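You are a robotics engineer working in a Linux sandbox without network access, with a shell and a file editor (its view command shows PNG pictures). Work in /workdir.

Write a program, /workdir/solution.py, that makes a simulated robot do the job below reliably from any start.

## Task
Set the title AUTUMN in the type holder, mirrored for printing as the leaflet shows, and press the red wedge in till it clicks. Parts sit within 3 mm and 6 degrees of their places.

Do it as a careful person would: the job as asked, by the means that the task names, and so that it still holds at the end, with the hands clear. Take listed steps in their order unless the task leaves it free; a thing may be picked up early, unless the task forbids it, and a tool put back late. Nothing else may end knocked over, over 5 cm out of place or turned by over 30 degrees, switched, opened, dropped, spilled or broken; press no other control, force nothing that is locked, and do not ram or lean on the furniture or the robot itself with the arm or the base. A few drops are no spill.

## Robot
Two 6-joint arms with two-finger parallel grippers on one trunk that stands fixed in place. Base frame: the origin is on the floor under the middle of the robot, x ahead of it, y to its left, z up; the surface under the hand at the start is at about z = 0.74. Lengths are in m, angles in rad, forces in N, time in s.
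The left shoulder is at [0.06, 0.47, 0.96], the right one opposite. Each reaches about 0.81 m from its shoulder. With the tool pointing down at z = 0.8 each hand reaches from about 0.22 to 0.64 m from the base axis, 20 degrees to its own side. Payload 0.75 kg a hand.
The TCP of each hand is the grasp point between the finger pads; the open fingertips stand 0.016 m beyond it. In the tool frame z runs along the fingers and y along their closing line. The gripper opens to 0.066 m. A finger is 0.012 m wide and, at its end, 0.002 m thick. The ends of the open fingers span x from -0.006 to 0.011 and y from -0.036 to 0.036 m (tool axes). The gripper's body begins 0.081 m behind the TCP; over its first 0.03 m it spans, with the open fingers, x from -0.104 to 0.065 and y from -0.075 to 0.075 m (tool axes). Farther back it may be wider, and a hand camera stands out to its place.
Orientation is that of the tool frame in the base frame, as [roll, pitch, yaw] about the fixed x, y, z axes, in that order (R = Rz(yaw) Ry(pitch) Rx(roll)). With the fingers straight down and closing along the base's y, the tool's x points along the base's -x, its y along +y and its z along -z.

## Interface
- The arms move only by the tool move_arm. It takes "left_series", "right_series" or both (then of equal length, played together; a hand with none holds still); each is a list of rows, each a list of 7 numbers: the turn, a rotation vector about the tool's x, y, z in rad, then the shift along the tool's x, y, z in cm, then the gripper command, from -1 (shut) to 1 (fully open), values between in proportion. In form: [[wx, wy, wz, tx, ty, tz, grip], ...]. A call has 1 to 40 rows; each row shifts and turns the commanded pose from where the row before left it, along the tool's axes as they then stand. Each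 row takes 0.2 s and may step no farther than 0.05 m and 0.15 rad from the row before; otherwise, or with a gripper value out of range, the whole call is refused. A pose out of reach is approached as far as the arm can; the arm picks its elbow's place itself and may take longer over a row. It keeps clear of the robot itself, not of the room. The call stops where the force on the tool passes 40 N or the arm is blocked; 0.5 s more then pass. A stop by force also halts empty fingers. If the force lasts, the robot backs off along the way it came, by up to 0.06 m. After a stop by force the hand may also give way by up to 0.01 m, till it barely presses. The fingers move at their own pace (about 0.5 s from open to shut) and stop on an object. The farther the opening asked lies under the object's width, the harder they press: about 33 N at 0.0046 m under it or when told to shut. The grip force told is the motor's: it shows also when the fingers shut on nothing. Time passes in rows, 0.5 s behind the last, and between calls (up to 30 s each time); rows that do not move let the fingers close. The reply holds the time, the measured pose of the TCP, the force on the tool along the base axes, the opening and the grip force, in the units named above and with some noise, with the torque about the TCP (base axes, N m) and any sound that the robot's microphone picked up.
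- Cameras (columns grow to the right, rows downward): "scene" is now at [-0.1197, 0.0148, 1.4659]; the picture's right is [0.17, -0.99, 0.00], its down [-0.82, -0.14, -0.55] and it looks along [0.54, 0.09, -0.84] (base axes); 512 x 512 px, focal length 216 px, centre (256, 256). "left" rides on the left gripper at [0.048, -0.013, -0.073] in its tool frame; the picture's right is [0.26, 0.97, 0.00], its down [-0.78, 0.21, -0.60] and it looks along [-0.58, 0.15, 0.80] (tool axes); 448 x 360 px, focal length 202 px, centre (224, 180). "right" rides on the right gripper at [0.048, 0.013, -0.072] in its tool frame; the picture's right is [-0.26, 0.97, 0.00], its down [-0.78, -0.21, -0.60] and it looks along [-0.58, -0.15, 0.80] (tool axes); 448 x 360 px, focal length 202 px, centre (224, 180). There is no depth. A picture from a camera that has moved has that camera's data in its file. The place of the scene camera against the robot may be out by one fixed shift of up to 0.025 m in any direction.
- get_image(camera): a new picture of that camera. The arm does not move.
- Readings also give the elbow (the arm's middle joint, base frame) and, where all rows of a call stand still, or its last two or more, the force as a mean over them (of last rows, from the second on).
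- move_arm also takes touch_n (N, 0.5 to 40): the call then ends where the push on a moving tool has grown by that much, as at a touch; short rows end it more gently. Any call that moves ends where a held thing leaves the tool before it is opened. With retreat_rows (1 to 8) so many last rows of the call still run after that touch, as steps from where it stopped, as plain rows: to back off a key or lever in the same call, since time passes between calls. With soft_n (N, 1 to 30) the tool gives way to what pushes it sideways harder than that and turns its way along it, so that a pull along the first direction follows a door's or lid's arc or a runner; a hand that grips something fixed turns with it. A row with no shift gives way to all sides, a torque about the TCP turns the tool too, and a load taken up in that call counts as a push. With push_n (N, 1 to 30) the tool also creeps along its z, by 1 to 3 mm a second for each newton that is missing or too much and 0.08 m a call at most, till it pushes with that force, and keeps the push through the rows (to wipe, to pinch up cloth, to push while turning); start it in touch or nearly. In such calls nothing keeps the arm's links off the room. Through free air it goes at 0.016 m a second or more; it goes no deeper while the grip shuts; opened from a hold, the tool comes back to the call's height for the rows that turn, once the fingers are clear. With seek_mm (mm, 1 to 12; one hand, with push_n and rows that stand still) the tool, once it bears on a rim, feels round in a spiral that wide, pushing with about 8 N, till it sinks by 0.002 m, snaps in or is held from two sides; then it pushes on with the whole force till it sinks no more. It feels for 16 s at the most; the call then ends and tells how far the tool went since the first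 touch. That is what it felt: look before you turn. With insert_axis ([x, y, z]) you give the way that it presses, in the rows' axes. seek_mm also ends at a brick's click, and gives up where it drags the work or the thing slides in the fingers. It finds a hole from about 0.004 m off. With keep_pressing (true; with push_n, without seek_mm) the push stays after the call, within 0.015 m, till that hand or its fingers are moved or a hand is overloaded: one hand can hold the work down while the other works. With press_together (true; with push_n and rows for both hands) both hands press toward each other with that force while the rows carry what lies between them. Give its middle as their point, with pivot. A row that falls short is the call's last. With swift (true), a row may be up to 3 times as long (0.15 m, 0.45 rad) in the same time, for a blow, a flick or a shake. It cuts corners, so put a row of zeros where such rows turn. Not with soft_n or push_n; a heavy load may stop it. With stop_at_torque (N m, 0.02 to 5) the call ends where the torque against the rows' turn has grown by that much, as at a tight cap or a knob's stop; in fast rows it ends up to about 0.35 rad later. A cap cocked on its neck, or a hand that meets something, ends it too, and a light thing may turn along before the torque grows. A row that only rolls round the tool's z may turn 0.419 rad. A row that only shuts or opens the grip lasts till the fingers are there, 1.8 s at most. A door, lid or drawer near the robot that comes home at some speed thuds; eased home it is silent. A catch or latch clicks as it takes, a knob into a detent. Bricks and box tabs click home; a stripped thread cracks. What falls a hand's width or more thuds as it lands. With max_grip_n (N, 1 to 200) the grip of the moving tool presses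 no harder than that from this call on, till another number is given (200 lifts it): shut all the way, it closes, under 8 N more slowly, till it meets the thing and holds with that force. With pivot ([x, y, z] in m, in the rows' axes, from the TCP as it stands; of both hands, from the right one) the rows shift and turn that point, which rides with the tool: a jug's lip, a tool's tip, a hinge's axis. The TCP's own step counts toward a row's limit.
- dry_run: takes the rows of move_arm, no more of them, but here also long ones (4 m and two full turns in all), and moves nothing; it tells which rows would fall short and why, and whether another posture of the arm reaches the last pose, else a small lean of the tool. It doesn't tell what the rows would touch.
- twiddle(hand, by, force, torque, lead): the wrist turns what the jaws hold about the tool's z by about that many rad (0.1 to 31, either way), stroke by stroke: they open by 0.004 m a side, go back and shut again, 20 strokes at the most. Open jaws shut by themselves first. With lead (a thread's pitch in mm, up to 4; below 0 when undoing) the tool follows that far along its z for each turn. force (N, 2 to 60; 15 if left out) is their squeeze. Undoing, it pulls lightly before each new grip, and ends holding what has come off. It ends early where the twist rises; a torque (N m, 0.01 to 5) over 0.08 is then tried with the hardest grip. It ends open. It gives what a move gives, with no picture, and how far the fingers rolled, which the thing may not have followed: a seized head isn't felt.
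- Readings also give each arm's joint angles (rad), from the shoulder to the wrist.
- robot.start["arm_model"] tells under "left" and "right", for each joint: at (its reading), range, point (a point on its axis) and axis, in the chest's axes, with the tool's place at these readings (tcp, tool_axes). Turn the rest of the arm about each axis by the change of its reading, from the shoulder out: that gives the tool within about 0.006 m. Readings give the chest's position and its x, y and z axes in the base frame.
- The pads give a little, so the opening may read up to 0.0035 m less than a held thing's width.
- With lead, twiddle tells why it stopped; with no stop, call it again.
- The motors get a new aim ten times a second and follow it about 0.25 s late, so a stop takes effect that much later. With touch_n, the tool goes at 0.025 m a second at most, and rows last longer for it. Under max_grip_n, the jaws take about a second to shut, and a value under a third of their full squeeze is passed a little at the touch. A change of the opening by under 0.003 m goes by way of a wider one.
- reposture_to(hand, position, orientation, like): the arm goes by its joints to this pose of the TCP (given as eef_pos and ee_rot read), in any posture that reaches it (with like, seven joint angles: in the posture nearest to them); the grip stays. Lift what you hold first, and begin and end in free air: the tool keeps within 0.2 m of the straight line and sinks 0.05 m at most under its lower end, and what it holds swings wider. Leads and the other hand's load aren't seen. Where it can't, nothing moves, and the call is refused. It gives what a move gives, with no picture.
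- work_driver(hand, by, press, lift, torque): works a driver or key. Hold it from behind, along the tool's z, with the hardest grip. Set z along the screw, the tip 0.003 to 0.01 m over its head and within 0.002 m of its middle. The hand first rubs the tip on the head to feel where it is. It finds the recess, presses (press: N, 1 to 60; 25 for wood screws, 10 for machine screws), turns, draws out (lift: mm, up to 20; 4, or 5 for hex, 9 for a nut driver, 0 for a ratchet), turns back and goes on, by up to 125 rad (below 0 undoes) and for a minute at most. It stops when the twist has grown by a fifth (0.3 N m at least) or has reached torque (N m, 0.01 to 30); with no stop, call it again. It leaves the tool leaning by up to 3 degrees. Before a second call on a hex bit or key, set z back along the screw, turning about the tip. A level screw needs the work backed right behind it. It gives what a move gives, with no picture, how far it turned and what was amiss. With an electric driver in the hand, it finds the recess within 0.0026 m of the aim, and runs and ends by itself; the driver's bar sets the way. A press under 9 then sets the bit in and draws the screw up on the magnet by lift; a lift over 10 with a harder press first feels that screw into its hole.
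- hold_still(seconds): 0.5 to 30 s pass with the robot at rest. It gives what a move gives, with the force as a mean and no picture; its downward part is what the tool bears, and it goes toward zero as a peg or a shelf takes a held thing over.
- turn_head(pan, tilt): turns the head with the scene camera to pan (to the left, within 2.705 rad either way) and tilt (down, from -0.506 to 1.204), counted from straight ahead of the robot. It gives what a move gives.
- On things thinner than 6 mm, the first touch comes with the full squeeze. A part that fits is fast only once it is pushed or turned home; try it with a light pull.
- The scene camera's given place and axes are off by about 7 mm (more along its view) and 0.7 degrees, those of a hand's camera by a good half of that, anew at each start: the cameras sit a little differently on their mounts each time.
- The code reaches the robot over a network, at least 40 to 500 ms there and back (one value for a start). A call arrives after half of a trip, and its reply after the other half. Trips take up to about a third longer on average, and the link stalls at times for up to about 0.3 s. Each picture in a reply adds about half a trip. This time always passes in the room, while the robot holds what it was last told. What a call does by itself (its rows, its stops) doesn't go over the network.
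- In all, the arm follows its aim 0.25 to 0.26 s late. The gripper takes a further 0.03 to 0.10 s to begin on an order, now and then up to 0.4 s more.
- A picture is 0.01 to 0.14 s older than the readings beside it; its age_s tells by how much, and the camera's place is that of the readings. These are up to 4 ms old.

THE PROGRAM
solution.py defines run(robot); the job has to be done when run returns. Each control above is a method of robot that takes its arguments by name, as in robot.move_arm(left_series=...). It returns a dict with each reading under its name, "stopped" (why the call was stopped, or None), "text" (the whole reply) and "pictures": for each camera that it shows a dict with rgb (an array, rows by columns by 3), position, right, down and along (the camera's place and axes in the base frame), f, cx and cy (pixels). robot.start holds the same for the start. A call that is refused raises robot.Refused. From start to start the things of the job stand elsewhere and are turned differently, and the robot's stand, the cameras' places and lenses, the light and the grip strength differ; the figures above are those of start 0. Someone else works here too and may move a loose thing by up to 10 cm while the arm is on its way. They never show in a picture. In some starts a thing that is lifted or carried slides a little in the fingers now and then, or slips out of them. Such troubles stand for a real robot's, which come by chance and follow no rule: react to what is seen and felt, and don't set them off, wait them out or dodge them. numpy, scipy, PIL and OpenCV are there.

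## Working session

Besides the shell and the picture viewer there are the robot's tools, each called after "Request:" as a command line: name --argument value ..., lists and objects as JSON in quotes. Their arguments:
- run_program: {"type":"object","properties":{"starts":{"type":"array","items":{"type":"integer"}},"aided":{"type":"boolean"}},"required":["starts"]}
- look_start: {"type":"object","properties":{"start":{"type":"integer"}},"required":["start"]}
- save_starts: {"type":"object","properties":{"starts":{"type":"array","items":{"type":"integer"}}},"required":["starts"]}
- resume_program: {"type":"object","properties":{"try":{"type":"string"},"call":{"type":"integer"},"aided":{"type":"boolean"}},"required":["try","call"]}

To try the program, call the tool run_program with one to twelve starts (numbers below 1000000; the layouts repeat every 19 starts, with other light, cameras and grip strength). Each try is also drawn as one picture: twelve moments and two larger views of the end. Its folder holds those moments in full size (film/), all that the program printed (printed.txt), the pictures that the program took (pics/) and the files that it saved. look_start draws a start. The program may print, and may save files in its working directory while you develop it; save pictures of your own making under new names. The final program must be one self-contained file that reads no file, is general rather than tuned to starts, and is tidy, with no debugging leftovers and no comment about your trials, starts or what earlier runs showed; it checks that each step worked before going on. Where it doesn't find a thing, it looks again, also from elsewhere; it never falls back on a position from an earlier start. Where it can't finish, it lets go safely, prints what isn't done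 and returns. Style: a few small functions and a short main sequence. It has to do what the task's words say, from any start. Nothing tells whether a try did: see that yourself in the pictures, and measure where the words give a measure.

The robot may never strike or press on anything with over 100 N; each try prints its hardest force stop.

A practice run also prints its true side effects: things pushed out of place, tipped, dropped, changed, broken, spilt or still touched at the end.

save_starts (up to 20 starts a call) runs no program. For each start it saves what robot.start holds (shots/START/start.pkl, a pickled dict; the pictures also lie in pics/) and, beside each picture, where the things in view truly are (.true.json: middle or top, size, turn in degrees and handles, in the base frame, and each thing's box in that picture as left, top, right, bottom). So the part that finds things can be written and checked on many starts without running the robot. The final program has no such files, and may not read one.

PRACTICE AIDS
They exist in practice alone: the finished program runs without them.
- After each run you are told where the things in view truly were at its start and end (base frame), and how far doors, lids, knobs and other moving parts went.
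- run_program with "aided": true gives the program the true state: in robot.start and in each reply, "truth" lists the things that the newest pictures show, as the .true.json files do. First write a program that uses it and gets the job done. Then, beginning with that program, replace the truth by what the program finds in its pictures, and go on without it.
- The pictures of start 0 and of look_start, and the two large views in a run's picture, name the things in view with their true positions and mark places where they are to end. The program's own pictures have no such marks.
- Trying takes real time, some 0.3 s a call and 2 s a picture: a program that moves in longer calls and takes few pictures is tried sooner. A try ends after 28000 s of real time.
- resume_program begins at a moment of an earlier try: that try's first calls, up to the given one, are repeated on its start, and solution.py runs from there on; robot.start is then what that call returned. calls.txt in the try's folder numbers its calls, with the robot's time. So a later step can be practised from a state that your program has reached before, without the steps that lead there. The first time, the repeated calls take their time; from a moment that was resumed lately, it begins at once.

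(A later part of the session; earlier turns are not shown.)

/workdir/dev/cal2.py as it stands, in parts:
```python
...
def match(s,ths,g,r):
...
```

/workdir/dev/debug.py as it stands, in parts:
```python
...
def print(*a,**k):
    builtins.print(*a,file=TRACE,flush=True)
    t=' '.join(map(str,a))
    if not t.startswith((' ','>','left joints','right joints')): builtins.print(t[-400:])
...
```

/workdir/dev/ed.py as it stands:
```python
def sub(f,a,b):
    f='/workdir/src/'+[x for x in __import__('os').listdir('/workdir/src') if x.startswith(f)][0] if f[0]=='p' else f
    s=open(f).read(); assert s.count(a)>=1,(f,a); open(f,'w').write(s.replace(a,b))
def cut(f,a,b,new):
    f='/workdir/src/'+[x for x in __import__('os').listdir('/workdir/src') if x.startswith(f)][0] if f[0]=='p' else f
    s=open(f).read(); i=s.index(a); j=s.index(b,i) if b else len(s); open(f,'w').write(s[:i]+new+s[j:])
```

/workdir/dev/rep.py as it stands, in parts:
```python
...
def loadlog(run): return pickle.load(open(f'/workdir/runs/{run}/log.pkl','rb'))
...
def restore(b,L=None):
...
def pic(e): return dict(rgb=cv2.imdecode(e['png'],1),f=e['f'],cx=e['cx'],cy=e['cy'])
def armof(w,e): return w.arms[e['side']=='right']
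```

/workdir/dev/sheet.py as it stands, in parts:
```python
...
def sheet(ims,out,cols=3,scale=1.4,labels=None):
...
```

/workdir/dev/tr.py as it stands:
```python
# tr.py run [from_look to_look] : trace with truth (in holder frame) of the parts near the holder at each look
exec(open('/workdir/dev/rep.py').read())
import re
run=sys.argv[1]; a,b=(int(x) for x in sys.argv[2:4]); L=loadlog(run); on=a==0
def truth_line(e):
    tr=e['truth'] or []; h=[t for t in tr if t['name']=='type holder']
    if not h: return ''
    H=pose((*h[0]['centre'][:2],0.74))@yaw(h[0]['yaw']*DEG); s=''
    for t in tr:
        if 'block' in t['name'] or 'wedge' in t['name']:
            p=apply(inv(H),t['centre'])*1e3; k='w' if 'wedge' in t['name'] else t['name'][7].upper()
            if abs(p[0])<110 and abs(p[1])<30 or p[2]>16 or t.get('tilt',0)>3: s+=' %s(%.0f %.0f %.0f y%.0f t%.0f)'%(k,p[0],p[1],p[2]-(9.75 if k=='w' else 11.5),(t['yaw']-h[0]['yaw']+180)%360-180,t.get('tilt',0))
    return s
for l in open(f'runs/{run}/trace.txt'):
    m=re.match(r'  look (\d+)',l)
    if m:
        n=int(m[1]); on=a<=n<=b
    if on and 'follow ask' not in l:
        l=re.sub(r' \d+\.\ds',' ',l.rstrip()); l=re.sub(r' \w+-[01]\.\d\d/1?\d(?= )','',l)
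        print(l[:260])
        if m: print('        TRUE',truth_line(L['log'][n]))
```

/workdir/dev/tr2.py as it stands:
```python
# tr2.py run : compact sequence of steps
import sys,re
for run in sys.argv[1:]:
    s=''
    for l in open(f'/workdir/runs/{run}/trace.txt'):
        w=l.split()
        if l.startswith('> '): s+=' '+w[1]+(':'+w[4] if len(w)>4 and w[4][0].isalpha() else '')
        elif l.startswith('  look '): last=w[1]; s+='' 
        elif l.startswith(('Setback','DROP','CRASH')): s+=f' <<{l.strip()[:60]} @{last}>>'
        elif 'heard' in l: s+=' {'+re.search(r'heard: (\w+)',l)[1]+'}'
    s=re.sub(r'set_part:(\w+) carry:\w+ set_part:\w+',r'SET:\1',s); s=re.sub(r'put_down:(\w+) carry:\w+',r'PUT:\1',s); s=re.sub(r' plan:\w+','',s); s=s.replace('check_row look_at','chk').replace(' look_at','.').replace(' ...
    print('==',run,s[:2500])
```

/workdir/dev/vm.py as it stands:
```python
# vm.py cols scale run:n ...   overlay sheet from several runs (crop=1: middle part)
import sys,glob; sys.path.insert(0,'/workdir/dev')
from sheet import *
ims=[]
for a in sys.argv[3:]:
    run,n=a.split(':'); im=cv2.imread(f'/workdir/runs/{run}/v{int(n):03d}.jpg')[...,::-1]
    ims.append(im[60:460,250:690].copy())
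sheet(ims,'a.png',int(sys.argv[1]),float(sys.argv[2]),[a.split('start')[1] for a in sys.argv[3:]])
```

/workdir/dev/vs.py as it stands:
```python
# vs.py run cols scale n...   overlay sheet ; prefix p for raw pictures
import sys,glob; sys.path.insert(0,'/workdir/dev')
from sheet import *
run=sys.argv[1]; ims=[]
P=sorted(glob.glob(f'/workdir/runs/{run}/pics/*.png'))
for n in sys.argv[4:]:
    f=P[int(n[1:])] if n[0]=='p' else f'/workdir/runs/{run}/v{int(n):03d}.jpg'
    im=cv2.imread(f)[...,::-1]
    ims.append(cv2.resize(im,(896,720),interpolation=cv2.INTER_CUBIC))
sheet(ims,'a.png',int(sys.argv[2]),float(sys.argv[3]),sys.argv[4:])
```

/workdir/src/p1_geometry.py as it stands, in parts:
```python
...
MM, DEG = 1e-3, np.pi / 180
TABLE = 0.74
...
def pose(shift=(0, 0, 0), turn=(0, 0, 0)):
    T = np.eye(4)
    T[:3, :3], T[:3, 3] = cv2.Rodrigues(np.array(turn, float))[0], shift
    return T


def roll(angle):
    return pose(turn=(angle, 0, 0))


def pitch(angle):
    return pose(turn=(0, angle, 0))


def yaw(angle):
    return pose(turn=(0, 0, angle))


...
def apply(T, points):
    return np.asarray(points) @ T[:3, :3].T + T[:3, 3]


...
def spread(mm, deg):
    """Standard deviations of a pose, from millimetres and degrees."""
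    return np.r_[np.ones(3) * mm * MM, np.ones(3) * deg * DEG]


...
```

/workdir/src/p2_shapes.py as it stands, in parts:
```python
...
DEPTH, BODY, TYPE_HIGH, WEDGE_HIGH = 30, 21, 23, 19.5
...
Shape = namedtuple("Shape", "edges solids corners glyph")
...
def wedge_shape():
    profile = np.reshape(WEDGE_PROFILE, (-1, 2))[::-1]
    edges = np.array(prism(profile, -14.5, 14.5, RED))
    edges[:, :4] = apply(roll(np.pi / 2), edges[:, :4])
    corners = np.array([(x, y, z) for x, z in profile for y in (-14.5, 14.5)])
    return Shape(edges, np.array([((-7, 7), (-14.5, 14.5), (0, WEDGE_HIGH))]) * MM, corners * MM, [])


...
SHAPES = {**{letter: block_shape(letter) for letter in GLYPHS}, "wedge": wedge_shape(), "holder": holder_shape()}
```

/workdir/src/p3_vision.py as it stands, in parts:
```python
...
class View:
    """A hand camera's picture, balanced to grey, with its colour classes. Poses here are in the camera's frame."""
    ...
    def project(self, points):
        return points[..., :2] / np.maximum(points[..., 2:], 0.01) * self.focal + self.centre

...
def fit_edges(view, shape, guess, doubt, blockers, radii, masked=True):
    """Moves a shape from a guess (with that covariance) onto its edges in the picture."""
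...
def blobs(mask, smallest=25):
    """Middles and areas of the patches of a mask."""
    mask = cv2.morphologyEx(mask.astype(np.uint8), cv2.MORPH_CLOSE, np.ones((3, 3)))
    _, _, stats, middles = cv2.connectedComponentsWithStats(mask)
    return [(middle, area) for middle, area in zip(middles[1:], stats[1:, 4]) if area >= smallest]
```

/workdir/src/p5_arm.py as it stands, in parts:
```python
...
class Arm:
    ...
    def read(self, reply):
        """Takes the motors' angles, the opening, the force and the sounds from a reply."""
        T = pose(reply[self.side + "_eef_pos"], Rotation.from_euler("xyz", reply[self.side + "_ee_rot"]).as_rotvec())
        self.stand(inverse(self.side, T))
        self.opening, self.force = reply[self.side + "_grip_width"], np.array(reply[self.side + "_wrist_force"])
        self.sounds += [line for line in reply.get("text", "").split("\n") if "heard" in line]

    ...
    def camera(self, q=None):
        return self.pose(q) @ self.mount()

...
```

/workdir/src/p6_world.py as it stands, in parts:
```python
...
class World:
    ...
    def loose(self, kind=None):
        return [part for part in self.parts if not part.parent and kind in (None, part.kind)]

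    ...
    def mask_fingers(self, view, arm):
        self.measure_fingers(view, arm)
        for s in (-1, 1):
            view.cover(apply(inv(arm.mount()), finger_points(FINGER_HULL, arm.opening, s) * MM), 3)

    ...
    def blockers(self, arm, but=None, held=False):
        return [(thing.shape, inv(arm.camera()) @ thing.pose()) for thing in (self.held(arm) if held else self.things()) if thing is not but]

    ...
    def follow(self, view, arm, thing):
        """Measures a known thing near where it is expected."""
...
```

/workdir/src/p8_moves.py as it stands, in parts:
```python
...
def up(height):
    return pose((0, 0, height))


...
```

```bash
cd /workdir && python dev/tr2.py 021_start380001 021_start3 021_start767678 021_start1022 | sed 's/press_down:wedge poke chk\.*/P/g; s/find_stray:\w*/fs/g' | cut -c1-1750; cat > dev/tend.py <<'E'
exec(open('/workdir/dev/rep.py').read())
for run in sys.argv[1:]:
    L=loadlog(run); print(run,[(t['name'][:9],t['yaw'],t.get('tilt')) for t in L['log'][-1]['truth'] if 'wedge' in t['name']])
E
python dev/tend.py 021_start380001 021_start767678 021_start3
```

```text
== 021_start380001  survey pick:A set_part:A carry:A <<DROP A holder @7>> <<let fall. @7>> RS check_row search:A. fs..... pick:A PUT:A pick:A SET:A chk pick:U <<the U isn't where it was. @30>> RS chk pick:U SET:U chk pick:T set_part:T carry:T <<DROP T table @46>> <<let fall. @46>> RS chk search:T. fs..... pick:T PUT:T pick:T SET:T chk pick:U set_part:U carry:U <<DROP U table @71>> <<let fall. @71>> RS chk search:U. fs..... pick:U PUT:U pick:U PUT:U pick:U SET:U chk pick:M SET:M chk pick:N set_part:N carry:N <<DROP N holder @106>> <<let fall. @106>> RS chk. search:N. fs..... pick:N SET:N chk. pick:wedge set_part:wedge carry:wedge <<DROP wedge table @130>> <<let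 fall. @130>> RS chk. pick:wedge SET:wedge <<the wedge doesn't go between the rails. @156>> RS PUT:wedge chk. pick:wedge SET:wedge <<the wedge doesn't go between the rails. @183>> RS PUT:wedge chk. pick:wedge SET:wedge chk. press_down:A poke chk P P press_down:A poke chk. P P press_down:A poke chk P P P P P P P P P press_down:A poke chk. P P P P P P P P P P P P P P P P P P P press_down:wedge poke withdraw
== 021_start3  survey pick:A set_part:A carry:A <<DROP A holder @7>> <<let fall. @7>> RS check_row search:A. fs..... pick:A PUT:A pick:A SET:A chk pick:U SET:U chk. pick:T set_part:T carry:T <<DROP T holder @39>> <<let fall. @39>> RS chk search:T. fs..... fs..... pick:T PUT:T pick:T SET:T chk pick:U PUT:U <<DROP U table @66>> <<let fall. @66>> RS chk search:U. fs..... fs. fs. fs. fs. fs. fs. fs. fs <<the U isn't to be seen. @86>> RS chk search:U. fs. fs. fs. fs. fs. fs..... pick:U PUT:U pick:U <<the U isn't where it was. @108>> RS chk search:U. fs..... pick:U PUT:U pick:U SET:U chk. poke chk. pick:M SET:M chk. pick:N set_part:N carry:N <<DROP N table @147>> <<let fall. @147>> RS chk. search:N. fs..... pick:N PUT:N pick:N <<the N isn't where it was. @164>> RS chk. search:N. fs..... pick:N <<the N isn't where it was. @179>> RS chk. search:N. fs..... pick:N PUT:N pick:N SET:N chk. pick:wedge set_part:wedge carry:wedge <<DROP wedge holder @206>> <<let fall. @206>> RS chk. search:wedge. fs.... pick:wedge SET:wedge <<the wedge doesn't go between the rails. @234>> RS PUT:wedge chk.. press_down:A poke chk. pick:wedge <<the wedge isn't where it was. @248>> RS chk.. press_down:A poke chk. pick:wedge SET:wedge <<the wedge and the holder don't both show where they @264>> RS PUT:wedge chk. pick:wedge <<the wedge isn't where it was. @274>> RS chk. pick:wedge <<the wedge isn't where it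 was. @283>> RS chk. press_down:N poke chk pick:wedge SET:wedge <<the wedge doesn't go between the rails. @311>> RS PUT:wedge chk.. poke chk. pick:wedge <<the wedge isn't where it was. @325>> RS chk. pick:wedge <<the wedge isn't where it was. @334>> RS chk. withdraw
== 021_start767678  survey pick:A PUT:A <<DROP A table @7>> <<let fall. @7>> RS check_row search:A. fs..... pick:A PUT:A pick:A SET:A chk pick:U SET:U chk pick:T set_part:T carry:T <<DROP T holder @37>> <<let fall. @37>> RS chk search:T. fs..... pick:T <<the T isn't where it was. @47>> RS chk search:T. fs..... <<no hand can take the T. @56>> RS chk search:T. fs..... pick:T <<the left arm was stopped: out of reach. @67>> RS chk search:T. fs..... pick:T PUT:T pick:T PUT:T pick:T SET:T chk pick:U PUT:U <<DROP U table @91>> <<let fall. @91>> RS chk search:U. fs..... pick:U PUT:U pick:U SET:U chk pick:M SET:M chk pick:N PUT:N <<DROP N table @123>> <<let fall. @123>> RS chk pick:N PUT:N pick:N <<the N isn't where it was. @134>> RS chk. pick:N SET:N chk. press_down:N poke chk. pick:wedge set_part:wedge carry:wedge <<DROP wedge table @155>> <<let fall. @155>> RS chk. pick:wedge SET:wedge chk.. P P P P P P P P P P P P P P P P P P P P P P P P P P P P P P P P P P press_down:wedge poke withdraw
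== 021_start1022  survey pick:A set_part:A carry:A <<DROP A table @7>> <<let fall. @7>> RS check_row pick:A <<the A isn't where it was. @14>> RS check_row pick:A SET:A chk pick:U SET:U chk pick:T set_part:T carry:T <<DROP T table @38>> <<let fall. @38>> RS chk search:T. fs..... pick:T PUT:T pick:T PUT:T pick:T SET:T chk pick:U PUT:U <<DROP U table @66>> <<let fall. @66>> RS chk pick:U PUT:U pick:U SET:U chk pick:M PUT:M pick:M SET:M chk pick:N PUT:N <<DROP N table @95>> <<let fall. @95>> RS chk. search:N. fs..... pick:N PUT:N pick:N PUT:N pick:N SET:N chk. pick:wedge PUT:wedge <<DROP wedge table @125>> <<let fall. @125>> RS chk. pick:wedge pick:wedge SET:wedge chk. press_down:wedge poke {snap} chk. withdraw
021_start380001 [('locking w', 89.0, 180)]
021_start767678 [('locking w', 84.0, 180)]
021_start3 [('locking w', -89.0, 90)]
```

```bash
cd /workdir && cat > dev/t37.py <<'E'
# wedge: which face is down?  per look with the wedge loose and near
exec(open('/workdir/dev/rep.py').read())
import re
shape=SHAPES['wedge']; faces=dict(up=np.eye(4),down=roll(np.pi),side=pitch(np.pi/2),end=roll(np.pi/2))
for run in sys.argv[1:]:
    L=loadlog(run); txt=open(f'runs/{run}/trace.txt').read()
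    ns=[]
    for m in re.finditer(r'> pick call \d+  wedge.*?\n(.*?)\n> ',txt,re.S): ns+=[int(x) for x in re.findall(r'  look (\d+)',m[1])]
    for n in ns[:4]:
        e=L['log'][n]; w=restore(e['before']); arm=armof(w,e); v=View(pic(e)); w.mask_fingers(v,arm); part=w.loose('wedge')[0]; w.follow(v,arm,part)
        tr=[t for t in e['truth'] if 'wedge' in t['name']][0]; cam=inv(arm.camera()); c=apply(part.pose(),shape.corners.mean(0)); a0=np.arctan2(*part.pose()[1::-1,0]); out=[]
        for k,f in faces.items():
            fits=[]
            for a in range(0,360 if k in('side','end') else 180,90):
                T=pose(c)@yaw(a0+a*DEG)@f@pose(-shape.corners.mean(0)); T=up(TABLE-apply(T,shape.corners)[:,2].min())@T
                fits.append(fit_edges(v,shape,cam@T,np.diag(spread(3,2)**2),w.blockers(arm,part),(7,5,3,2,2)))
            b=max(fits,key=lambda x:x.matched); out.append('%s %.2f/%d'%(k,b.matched,b.count))
        print(run[4:],n,'tilt',tr.get('tilt',0),*out,flush=True)
E
(python dev/t37.py 021_start380001 021_start767678 021_start3 021_start1022 > /tmp/a.txt 2>&1 & python dev/t37.py 019_start3 019_start9 019_start1022 019_start18998 019_start57037 019_start147768 019_start380001 019_start767678 > /tmp/b.txt 2>&1; wait); cat /tmp/a.txt /tmp/b.txt
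```

```text
start380001 129 tilt 0 up 0.94/26 down 1.00/16 side 0.71/19 end 0.49/17
start380001 130 tilt 0 up 1.00/35 down 0.93/23 side 0.76/25 end 0.30/33
start380001 139 tilt 180 up 0.82/33 down 1.00/32 side 0.55/25 end 0.29/25
start380001 140 tilt 180 up 0.82/32 down 1.00/32 side 0.59/26 end 0.24/25
start767678 154 tilt 0 up 0.81/22 down 1.00/13 side 0.66/25 end 0.57/28
start767678 155 tilt 0 up 1.00/30 down 0.81/21 side 0.93/25 end 0.41/20
start767678 164 tilt 180 up 0.70/21 down 0.79/14 side 0.51/17 end 0.57/13
start767678 165 tilt 180 up 0.59/28 down 0.73/21 side 0.61/23 end 0.36/24
start3 205 tilt 0 up 0.91/33 down 0.89/23 side 0.65/31 end 0.49/25
start3 206 tilt 0 up 0.72/32 down 0.71/24 side 0.34/30 end 0.29/33
start3 217 tilt 90 up 0.83/24 down 0.84/32 side 0.96/32 end 0.30/25
start3 218 tilt 90 up 0.84/25 down 0.42/32 side 0.95/33 end 0.44/33
start1022 124 tilt 0 up 0.76/26 down 0.79/17 side 0.48/20 end 0.39/22
start1022 125 tilt 0 up 1.00/32 down 0.92/23 side 0.69/25 end 0.61/28
start1022 134 tilt 0 up 1.00/24 down 1.00/14 side 0.89/17 end 0.67/19
start1022 135 tilt 0 up 1.00/24 down 1.00/17 side 0.90/18 end 0.50/17
start3 61 tilt 0 up 0.94/28 down 0.94/20 side 0.61/26 end 0.49/18
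start3 62 tilt 0 up 0.72/32 down 0.69/24 side 0.39/31 end 0.40/25
start9 63 tilt 0 up 0.92/35 down 0.90/23 side 0.25/33 end 0.76/23
start9 64 tilt 0 up 0.83/35 down 0.56/23 side 0.20/25 end 0.72/22
start9 66 tilt 0 up 0.88/32 down 0.85/32 side 0.41/32 end 0.47/25
start9 67 tilt 0 up 0.90/24 down 0.42/32 side 0.47/32 end 0.24/25
start1022 60 tilt 0 up 0.88/26 down 0.84/20 side 0.62/21 end 0.65/23
start1022 61 tilt 0 up 1.00/32 down 0.92/23 side 0.70/25 end 0.71/29
start1022 63 tilt 0 up 1.00/27 down 1.00/7 side 0.90/18 end 0.50/17
start1022 64 tilt 0 up 1.00/24 down 1.00/14 side 1.00/17 end 0.51/17
start18998 65 tilt 0 up 1.00/32 down 0.94/22 side 0.57/31 end 0.48/25
start18998 66 tilt 0 up 1.00/24 down 0.77/30 side 0.29/25 end 0.19/25
start18998 68 tilt 0 up 1.00/27 down 0.94/17 side 0.92/22 end 0.49/27
start18998 69 tilt 0 up 1.00/28 down 0.87/20 side 0.85/24 end 0.48/17
start57037 73 tilt 0 up 1.00/29 down 0.85/20 side 1.00/24 end 0.30/18
start57037 74 tilt 0 up 1.00/32 down 0.82/24 side 0.61/30 end 0.29/33
start147768 63 tilt 0 up 1.00/24 down 1.00/17 side 0.40/18 end 0.56/20
start147768 64 tilt 0 up 0.71/28 down 1.00/21 side 0.84/22 end 0.61/29
start147768 66 tilt 0 up 1.00/32 down 0.81/32 side 0.41/32 end 0.27/25
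start147768 67 tilt 0 up 0.96/28 down 0.93/20 side 0.82/22 end 0.41/22
start380001 49 tilt 0 up 0.95/28 down 0.85/18 side 0.74/22 end 0.51/17
start380001 50 tilt 0 up 1.00/30 down 1.00/23 side 0.86/25 end 0.29/25
start767678 62 tilt 0 up 0.76/28 down 0.82/16 side 0.88/21 end 0.49/17
start767678 63 tilt 0 up 0.94/35 down 1.00/21 side 0.86/25 end 0.48/17
```

```bash
cd /workdir && python - <<'E'
exec(open('dev/ed.py').read())
sub('p2','''    return Shape(edges, np.array([((-7, 7), (-14.5, 14.5), (0, WEDGE_HIGH))]) * MM, corners * MM, [])''','''    solids = [((-7, 7), (-14.5, 14.5), (6, WEDGE_HIGH)), ((-4.4, 4.4), (-14.5, 14.5), (0, 6))]
    return Shape(edges, np.array(solids) * MM, corners * MM, [])''')
E
(python dev/t37.py 021_start380001 021_start767678 021_start3 021_start1022 > /tmp/a.txt 2>&1 & python dev/t37.py 019_start3 019_start9 019_start1022 019_start18998 019_start57037 019_start147768 019_start380001 019_start767678 > /tmp/b.txt 2>&1; wait); cat /tmp/a.txt /tmp/b.txt | sed 's/ end.*//' | paste - - | column -t; python dev/vm.py 4 0.8 021_start380001:130 021_start380001:139 021_start767678:155 021_start767678:164 021_start767678:165 019_start3:62 019_start147768:64 021_start3:217
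```

```text
bash: column: command not found
```

View /workdir/pics/a.png

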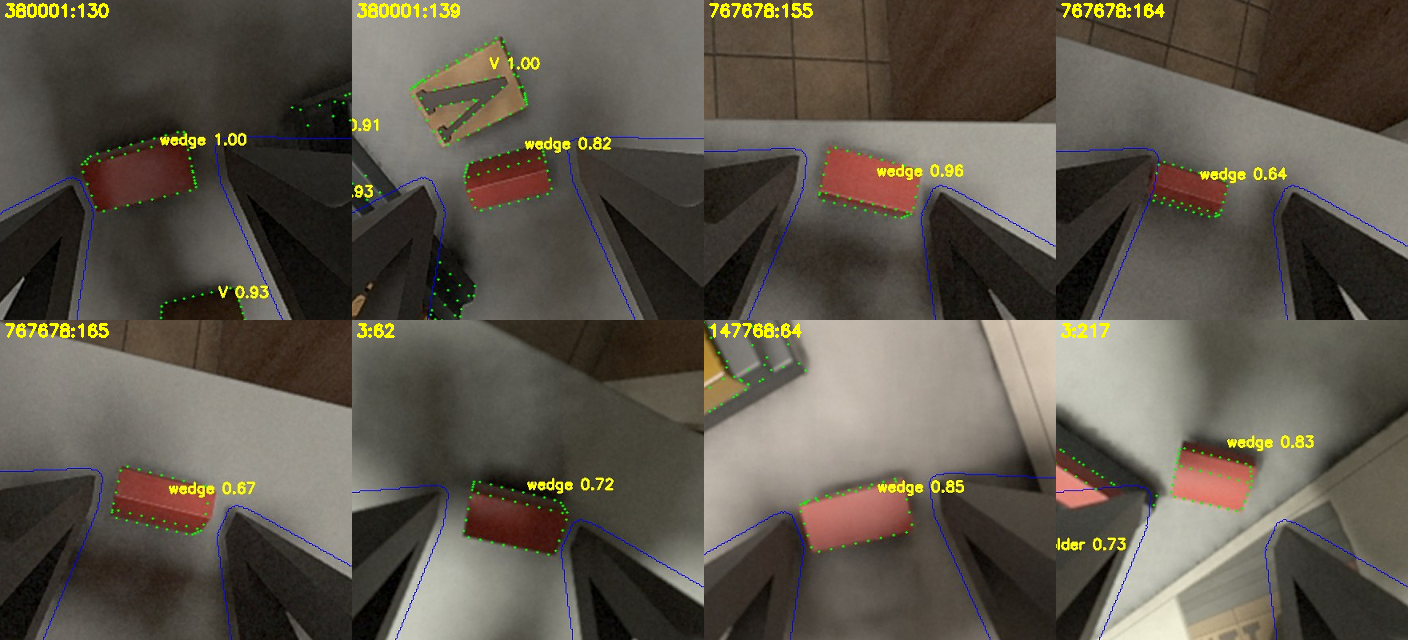

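```bash
cd /workdir && cat /tmp/a.txt /tmp/b.txt | sed 's/ end.*//' | paste - - ; cat > dev/t38.py <<'E'
exec(open('/workdir/dev/rep.py').read())
ims=[];labs=[]
for a in sys.argv[1:]:
    run,ns=a.split(':'); L=loadlog(run)
    for n in map(int,ns.split(',')):
        e=L['log'][n]; w=restore(e['before']); arm=armof(w,e); v=View(pic(e))
        tr=[t for t in e['truth'] if 'wedge' in t['name']][0]
        c=v.project(apply(inv(arm.camera()),tr['centre'])); bl=blobs(v.redness>0.3)
        m=min(bl,key=lambda b:norm(b[0]-c))[0] if bl else c
        o=np.pad((255*(pic(e)['rgb']/255.)**0.6).astype(np.uint8),((45,45),(45,45),(0,0))); u,vv=m.astype(int)
        ims.append(cv2.resize(o[vv:vv+90,u:u+90],(340,340),interpolation=cv2.INTER_CUBIC)); labs.append(f'{n} t{tr.get("tilt",0)}')
sheet(ims,'a.png',4,1.0,labs)
E
python dev/t38.py 021_start380001:140,141,142,160 021_start3:213,214,215,216,218,219,247,282
```

```text
start380001 129 tilt 0 up 0.94/26 down 1.00/30 side 0.43/28	start380001 130 tilt 0 up 1.00/35 down 0.88/36 side 0.73/35
start380001 139 tilt 180 up 0.82/33 down 1.00/34 side 0.60/35	start380001 140 tilt 180 up 0.82/32 down 1.00/34 side 0.60/36
start767678 154 tilt 0 up 0.81/22 down 0.49/23 side 0.63/27	start767678 155 tilt 0 up 1.00/30 down 0.61/32 side 0.74/32
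start767678 164 tilt 180 up 0.70/21 down 0.74/25 side 0.36/25	start767678 165 tilt 180 up 0.59/28 down 0.58/32 side 0.44/32
start3 205 tilt 0 up 0.91/33 down 0.88/35 side 0.56/33	start3 206 tilt 0 up 0.72/32 down 0.78/36 side 0.29/32
start3 217 tilt 90 up 0.78/32 down 0.75/34 side 0.92/34	start3 218 tilt 90 up 0.40/35 down 0.43/35 side 0.96/35
start1022 124 tilt 0 up 0.76/26 down 0.94/31 side 0.49/30	start1022 125 tilt 0 up 1.00/32 down 0.86/34 side 0.63/35
start1022 134 tilt 0 up 1.00/24 down 1.00/30 side 0.66/28	start1022 135 tilt 0 up 1.00/24 down 0.93/30 side 0.65/28
start3 61 tilt 0 up 0.94/28 down 0.85/31 side 0.52/32	start3 62 tilt 0 up 0.72/32 down 0.61/36 side 0.35/36
start9 63 tilt 0 up 0.92/35 down 0.66/35 side 0.36/35	start9 64 tilt 0 up 0.83/35 down 0.63/35 side 0.19/35
start9 66 tilt 0 up 0.88/32 down 0.86/34 side 0.48/36	start9 67 tilt 0 up 0.86/34 down 0.43/34 side 0.59/36
start1022 60 tilt 0 up 0.88/26 down 0.94/31 side 0.50/31	start1022 61 tilt 0 up 1.00/32 down 0.94/34 side 0.69/35
start1022 63 tilt 0 up 1.00/27 down 0.90/30 side 0.63/28	start1022 64 tilt 0 up 1.00/24 down 0.90/30 side 0.56/28
start18998 65 tilt 0 up 1.00/32 down 0.96/34 side 0.53/36	start18998 66 tilt 0 up 1.00/32 down 0.72/34 side 0.52/36
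start18998 68 tilt 0 up 1.00/27 down 0.83/29 side 0.74/31	start18998 69 tilt 0 up 1.00/28 down 0.77/32 side 0.68/32
start57037 73 tilt 0 up 1.00/29 down 0.79/35 side 0.74/32	start57037 74 tilt 0 up 1.00/32 down 0.75/36 side 0.59/36
start147768 63 tilt 0 up 1.00/24 down 0.94/30 side 0.33/28	start147768 64 tilt 0 up 0.71/28 down 0.94/34 side 0.40/32
start147768 66 tilt 0 up 1.00/32 down 0.82/34 side 0.59/36	start147768 67 tilt 0 up 0.96/28 down 0.90/32 side 0.66/32
start380001 49 tilt 0 up 0.95/28 down 0.92/30 side 0.49/31	start380001 50 tilt 0 up 1.00/30 down 0.88/36 side 0.78/32
start767678 62 tilt 0 up 0.76/28 down 0.92/27 side 0.73/30	start767678 63 tilt 0 up 0.94/35 down 0.71/35 side 0.76/35
```

View /workdir/pics/a.png

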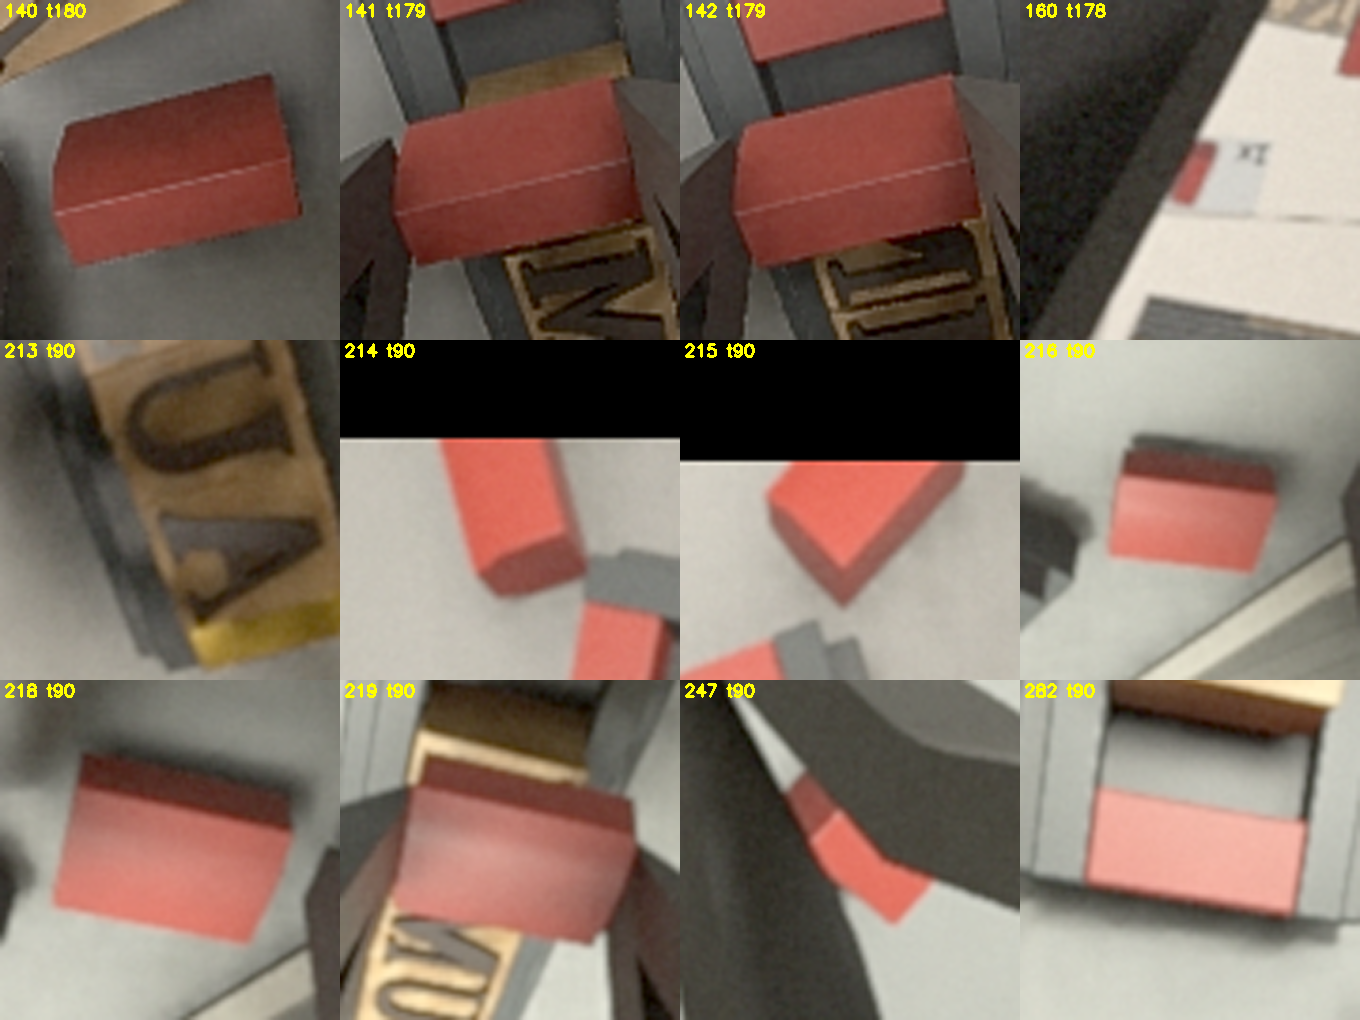

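```bash
cd /workdir && cat > dev/t39.py <<'E'
# at each 'isn't where it was': belief vs truth
exec(open('/workdir/dev/rep.py').read())
import re
for run in sys.argv[1:]:
    L=loadlog(run); last=0; line=''
    for l in open(f'runs/{run}/trace.txt'):
        m=re.match(r'  look (\d+)',l)
        if m: last=int(m[1]); line=l
        m=re.match(r"Setback: the (\w+) isn't where",l)
        if m:
            k=m[1]; e=L['log'][last]; w=restore(e['before']); nm='wedge' if k=='wedge' else f'letter-{k.lower()}'; arm=armof(w,e)
            p=min(w.loose(k),key=lambda p:norm(p.pose()[:2,3]-arm.pose()[:2,3])); c=apply(p.pose(),p.shape.corners.mean(0))
            tr=[t for t in e['truth'] if nm in t['name']]; t=min(tr,key=lambda t:norm(c-t['centre'])) if tr else None
            print(run[4:],last,k,'belief',c,'tilt %.0f yaw %.0f'%(np.degrees(np.arccos(min(p.pose()[2,2],1))),np.degrees(np.arctan2(*p.pose()[1::-1,0]))),'true',t and (t['centre'],t.get('tilt',0),t['yaw']),re.findall(k+r'-[\d./]+',line))
E
python dev/t39.py 021_start380001 021_start3 021_start767678 021_start1022; cat > dev/t40.py <<'E'
exec(open('/workdir/dev/rep.py').read())
for run in sorted(glob.glob('runs/019_*')):
    L=loadlog(run[5:]); out=[]; prev=None
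    for e in L['log']:
        s=pickle.loads(e['before']); h=[t for t in s['things'] if t['parent'] in('left','right')]
        if h and not prev: out.append('%s%d'%(h[0]['kind'][0],h[0]['clarity']))
        prev=h
    print(run[9:],*out)
E
python dev/t40.py
```

```text
start380001 30 U belief [ 0.382 -0.274  0.75 ] tilt 0 yaw 22 true ([0.403, -0.34, 0.752], 0, 20.0) []
start3 108 U belief [ 0.355 -0.139  0.751] tilt 90 yaw -60 true ([0.37, -0.141, 0.751], 90, -60.0) ['U-0.55/76']
start3 164 N belief [0.34  0.119 0.755] tilt 90 yaw -30 true ([0.354, 0.119, 0.755], 90, 149.0) ['N-0.45/86']
start3 179 N belief [0.345 0.122 0.757] tilt 89 yaw -31 true ([0.354, 0.119, 0.755], 90, 149.0) ['N-0.47/86']
start3 248 wedge belief [0.335 0.11  0.748] tilt 0 yaw 60 true ([0.346, 0.106, 0.747], 90, 61.0) ['wedge-0.50/24']
start3 274 wedge belief [0.365 0.125 0.748] tilt 0 yaw 30 true ([0.379, 0.122, 0.747], 90, 32.0) ['wedge-0.54/35']
start3 283 wedge belief [0.365 0.123 0.748] tilt 0 yaw 31 true ([0.379, 0.122, 0.747], 90, 32.0) ['wedge-0.56/24']
start3 325 wedge belief [0.305 0.11  0.748] tilt 0 yaw 90 true ([0.32, 0.101, 0.747], 90, -89.0) ['wedge-0.51/24']
start3 334 wedge belief [0.305 0.1   0.748] tilt 0 yaw -90 true ([0.32, 0.101, 0.747], 90, -89.0) ['wedge-0.56/24']
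start767678 47 T belief [ 0.539 -0.03   0.765] tilt 98 yaw 159 true ([0.54, -0.02, 0.77], 90, 175.0) ['T-0.71/36']
start767678 134 N belief [ 0.425 -0.1    0.75 ] tilt 0 yaw -90 true ([0.428, -0.095, 0.752], 0, -89.0) []
start1022 14 A belief [0.371 0.067 0.751] tilt 0 yaw -79 true ([0.339, 0.02, 0.752], 0, -78.0) []
start1022 A1400 U1400 T1379 U1400 U1400 M1400 M1400 N1395 N1395 w1288 w1288
start147768 A1400 U1400 T1113 T1113 U1400 U1400 M1269 M1269 N1400 w1400 w1400
start18998 A1400 A1400 U1400 T1381 U1400 U1400 M1400 M1400 N1400 N1400 w1061 w1061
start3 A1400 A1400 U1400 T1400 U1400 U1400 M1400 M1400 N1083 w1400
start380001 A1400 U1400 T1400 U1400 M1400 N1400 w1400
start4025 A1400 A1400 U1331 T1400 U1400 U1400 M1400 M1400 N1400
start57037 A1400 A1400 U1400 T1394 U1400 M1400 M1400 N1400 w1400
start767678 A1400 A1400 U1067 T1400 U1400 U1400 M1400 N1082 N1082 w1400
start9 A1400 U1363 T1355 T1355 U1376 U1376 M1400 M1400 N1400 w1400 w1400
```

```bash
cd /workdir && python dev/tr.py 021_start767678 131 135 | grep -v "settle\|TRUE" | cut -c1-220; grep "look 134" runs/021_start767678/trace.txt; grep -n -B6 -A3 "out of reach" runs/021_start767678/trace.txt | cut -c1-200 | head -14; python dev/vs.py 021_start767678 3 0.5 133 134 47
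```

```text
  look 131 call 468 r  N+0.96/86 W+0.93/85 jump [-2.4 -0.7 5.0 -0.1 0.4 -0.4]
  look 132 call 473 r  N+0.97/86 W+0.84/61 jump [0.0 -0.0 0.2 0.0 0.0 -0.1]
> put_down call 474  N
> carry call 474  N [ 0.425 -0.1    0.776]
  look 133 call 477 r  U+0.91/30 A+0.65/47 N+0.95/81 W+0.94/40 holder+1.00/46 jump [1.8 0.0 2.1 0.1 -0.1 -0.1]
> plan call 483  N
> pick call 483  N left lean 40 open 46
  look 134 call 487 l  W+0.91/92 jump [-0.3 -0.3 1.1 0.0 0.1 0.1]
  SETBACK in pick : the N isn't where it was
Setback: the N isn't where it was.
> recover call 487
> survey call 488
  look 135 call 490 l  U+0.73/48 A+1.00/14 T+0.81/32 M+0.66/86 U+0.70/50 V+0.98/61 W+1.00/25 holder+0.98/110 jump [-0.1 -0.4 -0.2 0.0 0.3 0.1]
  look 134 call 487 l 0.2s W+0.91/92 jump [-0.3 -0.3 1.1 0.0 0.1 0.1]
328-      follow ask [-6.5  3.5  0.   7.6  5.   3.2] miss [  5.3   1.  -14.2  10.9  11.7  -6.2] play [-32  21  14   2   2   8]
329-      follow ask [-6.1  0.   9.9  0.  -7.9 -4.8] miss [  5.1  -0.7  -6.9   4.1  -0.7 -15.1] play [-37  22  21  -3  -2  -1]
330-    settle 6 FAIL from [13.1 7.9 -5.2 -0.3 -1.0 -1.0] to [2.4 0.5 -5.0 -0.7 -0.8 -0.1] F [-4.7  0.3 13.3]
331-    settle 0 FAIL from [17.0 13.7 -8.7 -0.7 -0.8 -0.1] to [17.0 13.7 -8.7 -0.7 -0.8 -0.1] F [-4.7  0.3 13.3]
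332-  look 67 call 218 l 0.1s U+1.00/14 A+0.91/19 T+0.94/31 holder+0.87/104 jump [0.4 0.4 0.2 -0.1 -0.1 -0.1]
333-    settle 0 FAIL from [17.4 13.6 -9.1 -0.4 -1.2 -0.5] to [17.4 13.6 -9.1 -0.4 -1.2 -0.5] F [-4.7  0.3 13.3]
334:!! call 220 ["left hand out of reach, approached as far as the arm can: row 1 (row 1: the arm can't take that pose from this posture; short by 0.0 m and 0.052 rad)"]
335:  SETBACK in pick : the left arm was stopped: out of reach
336:Setback: the left arm was stopped: out of reach.
337-> recover call 220 
338-      follow ask [ -0.  -58.    2.3  50.2  43.6 -61.1] miss [-23.5  10.9 100.5 -89.5 -92.2  91. ] play [ -2 -12   4  91  94 -93]
339-> survey call 221 
```

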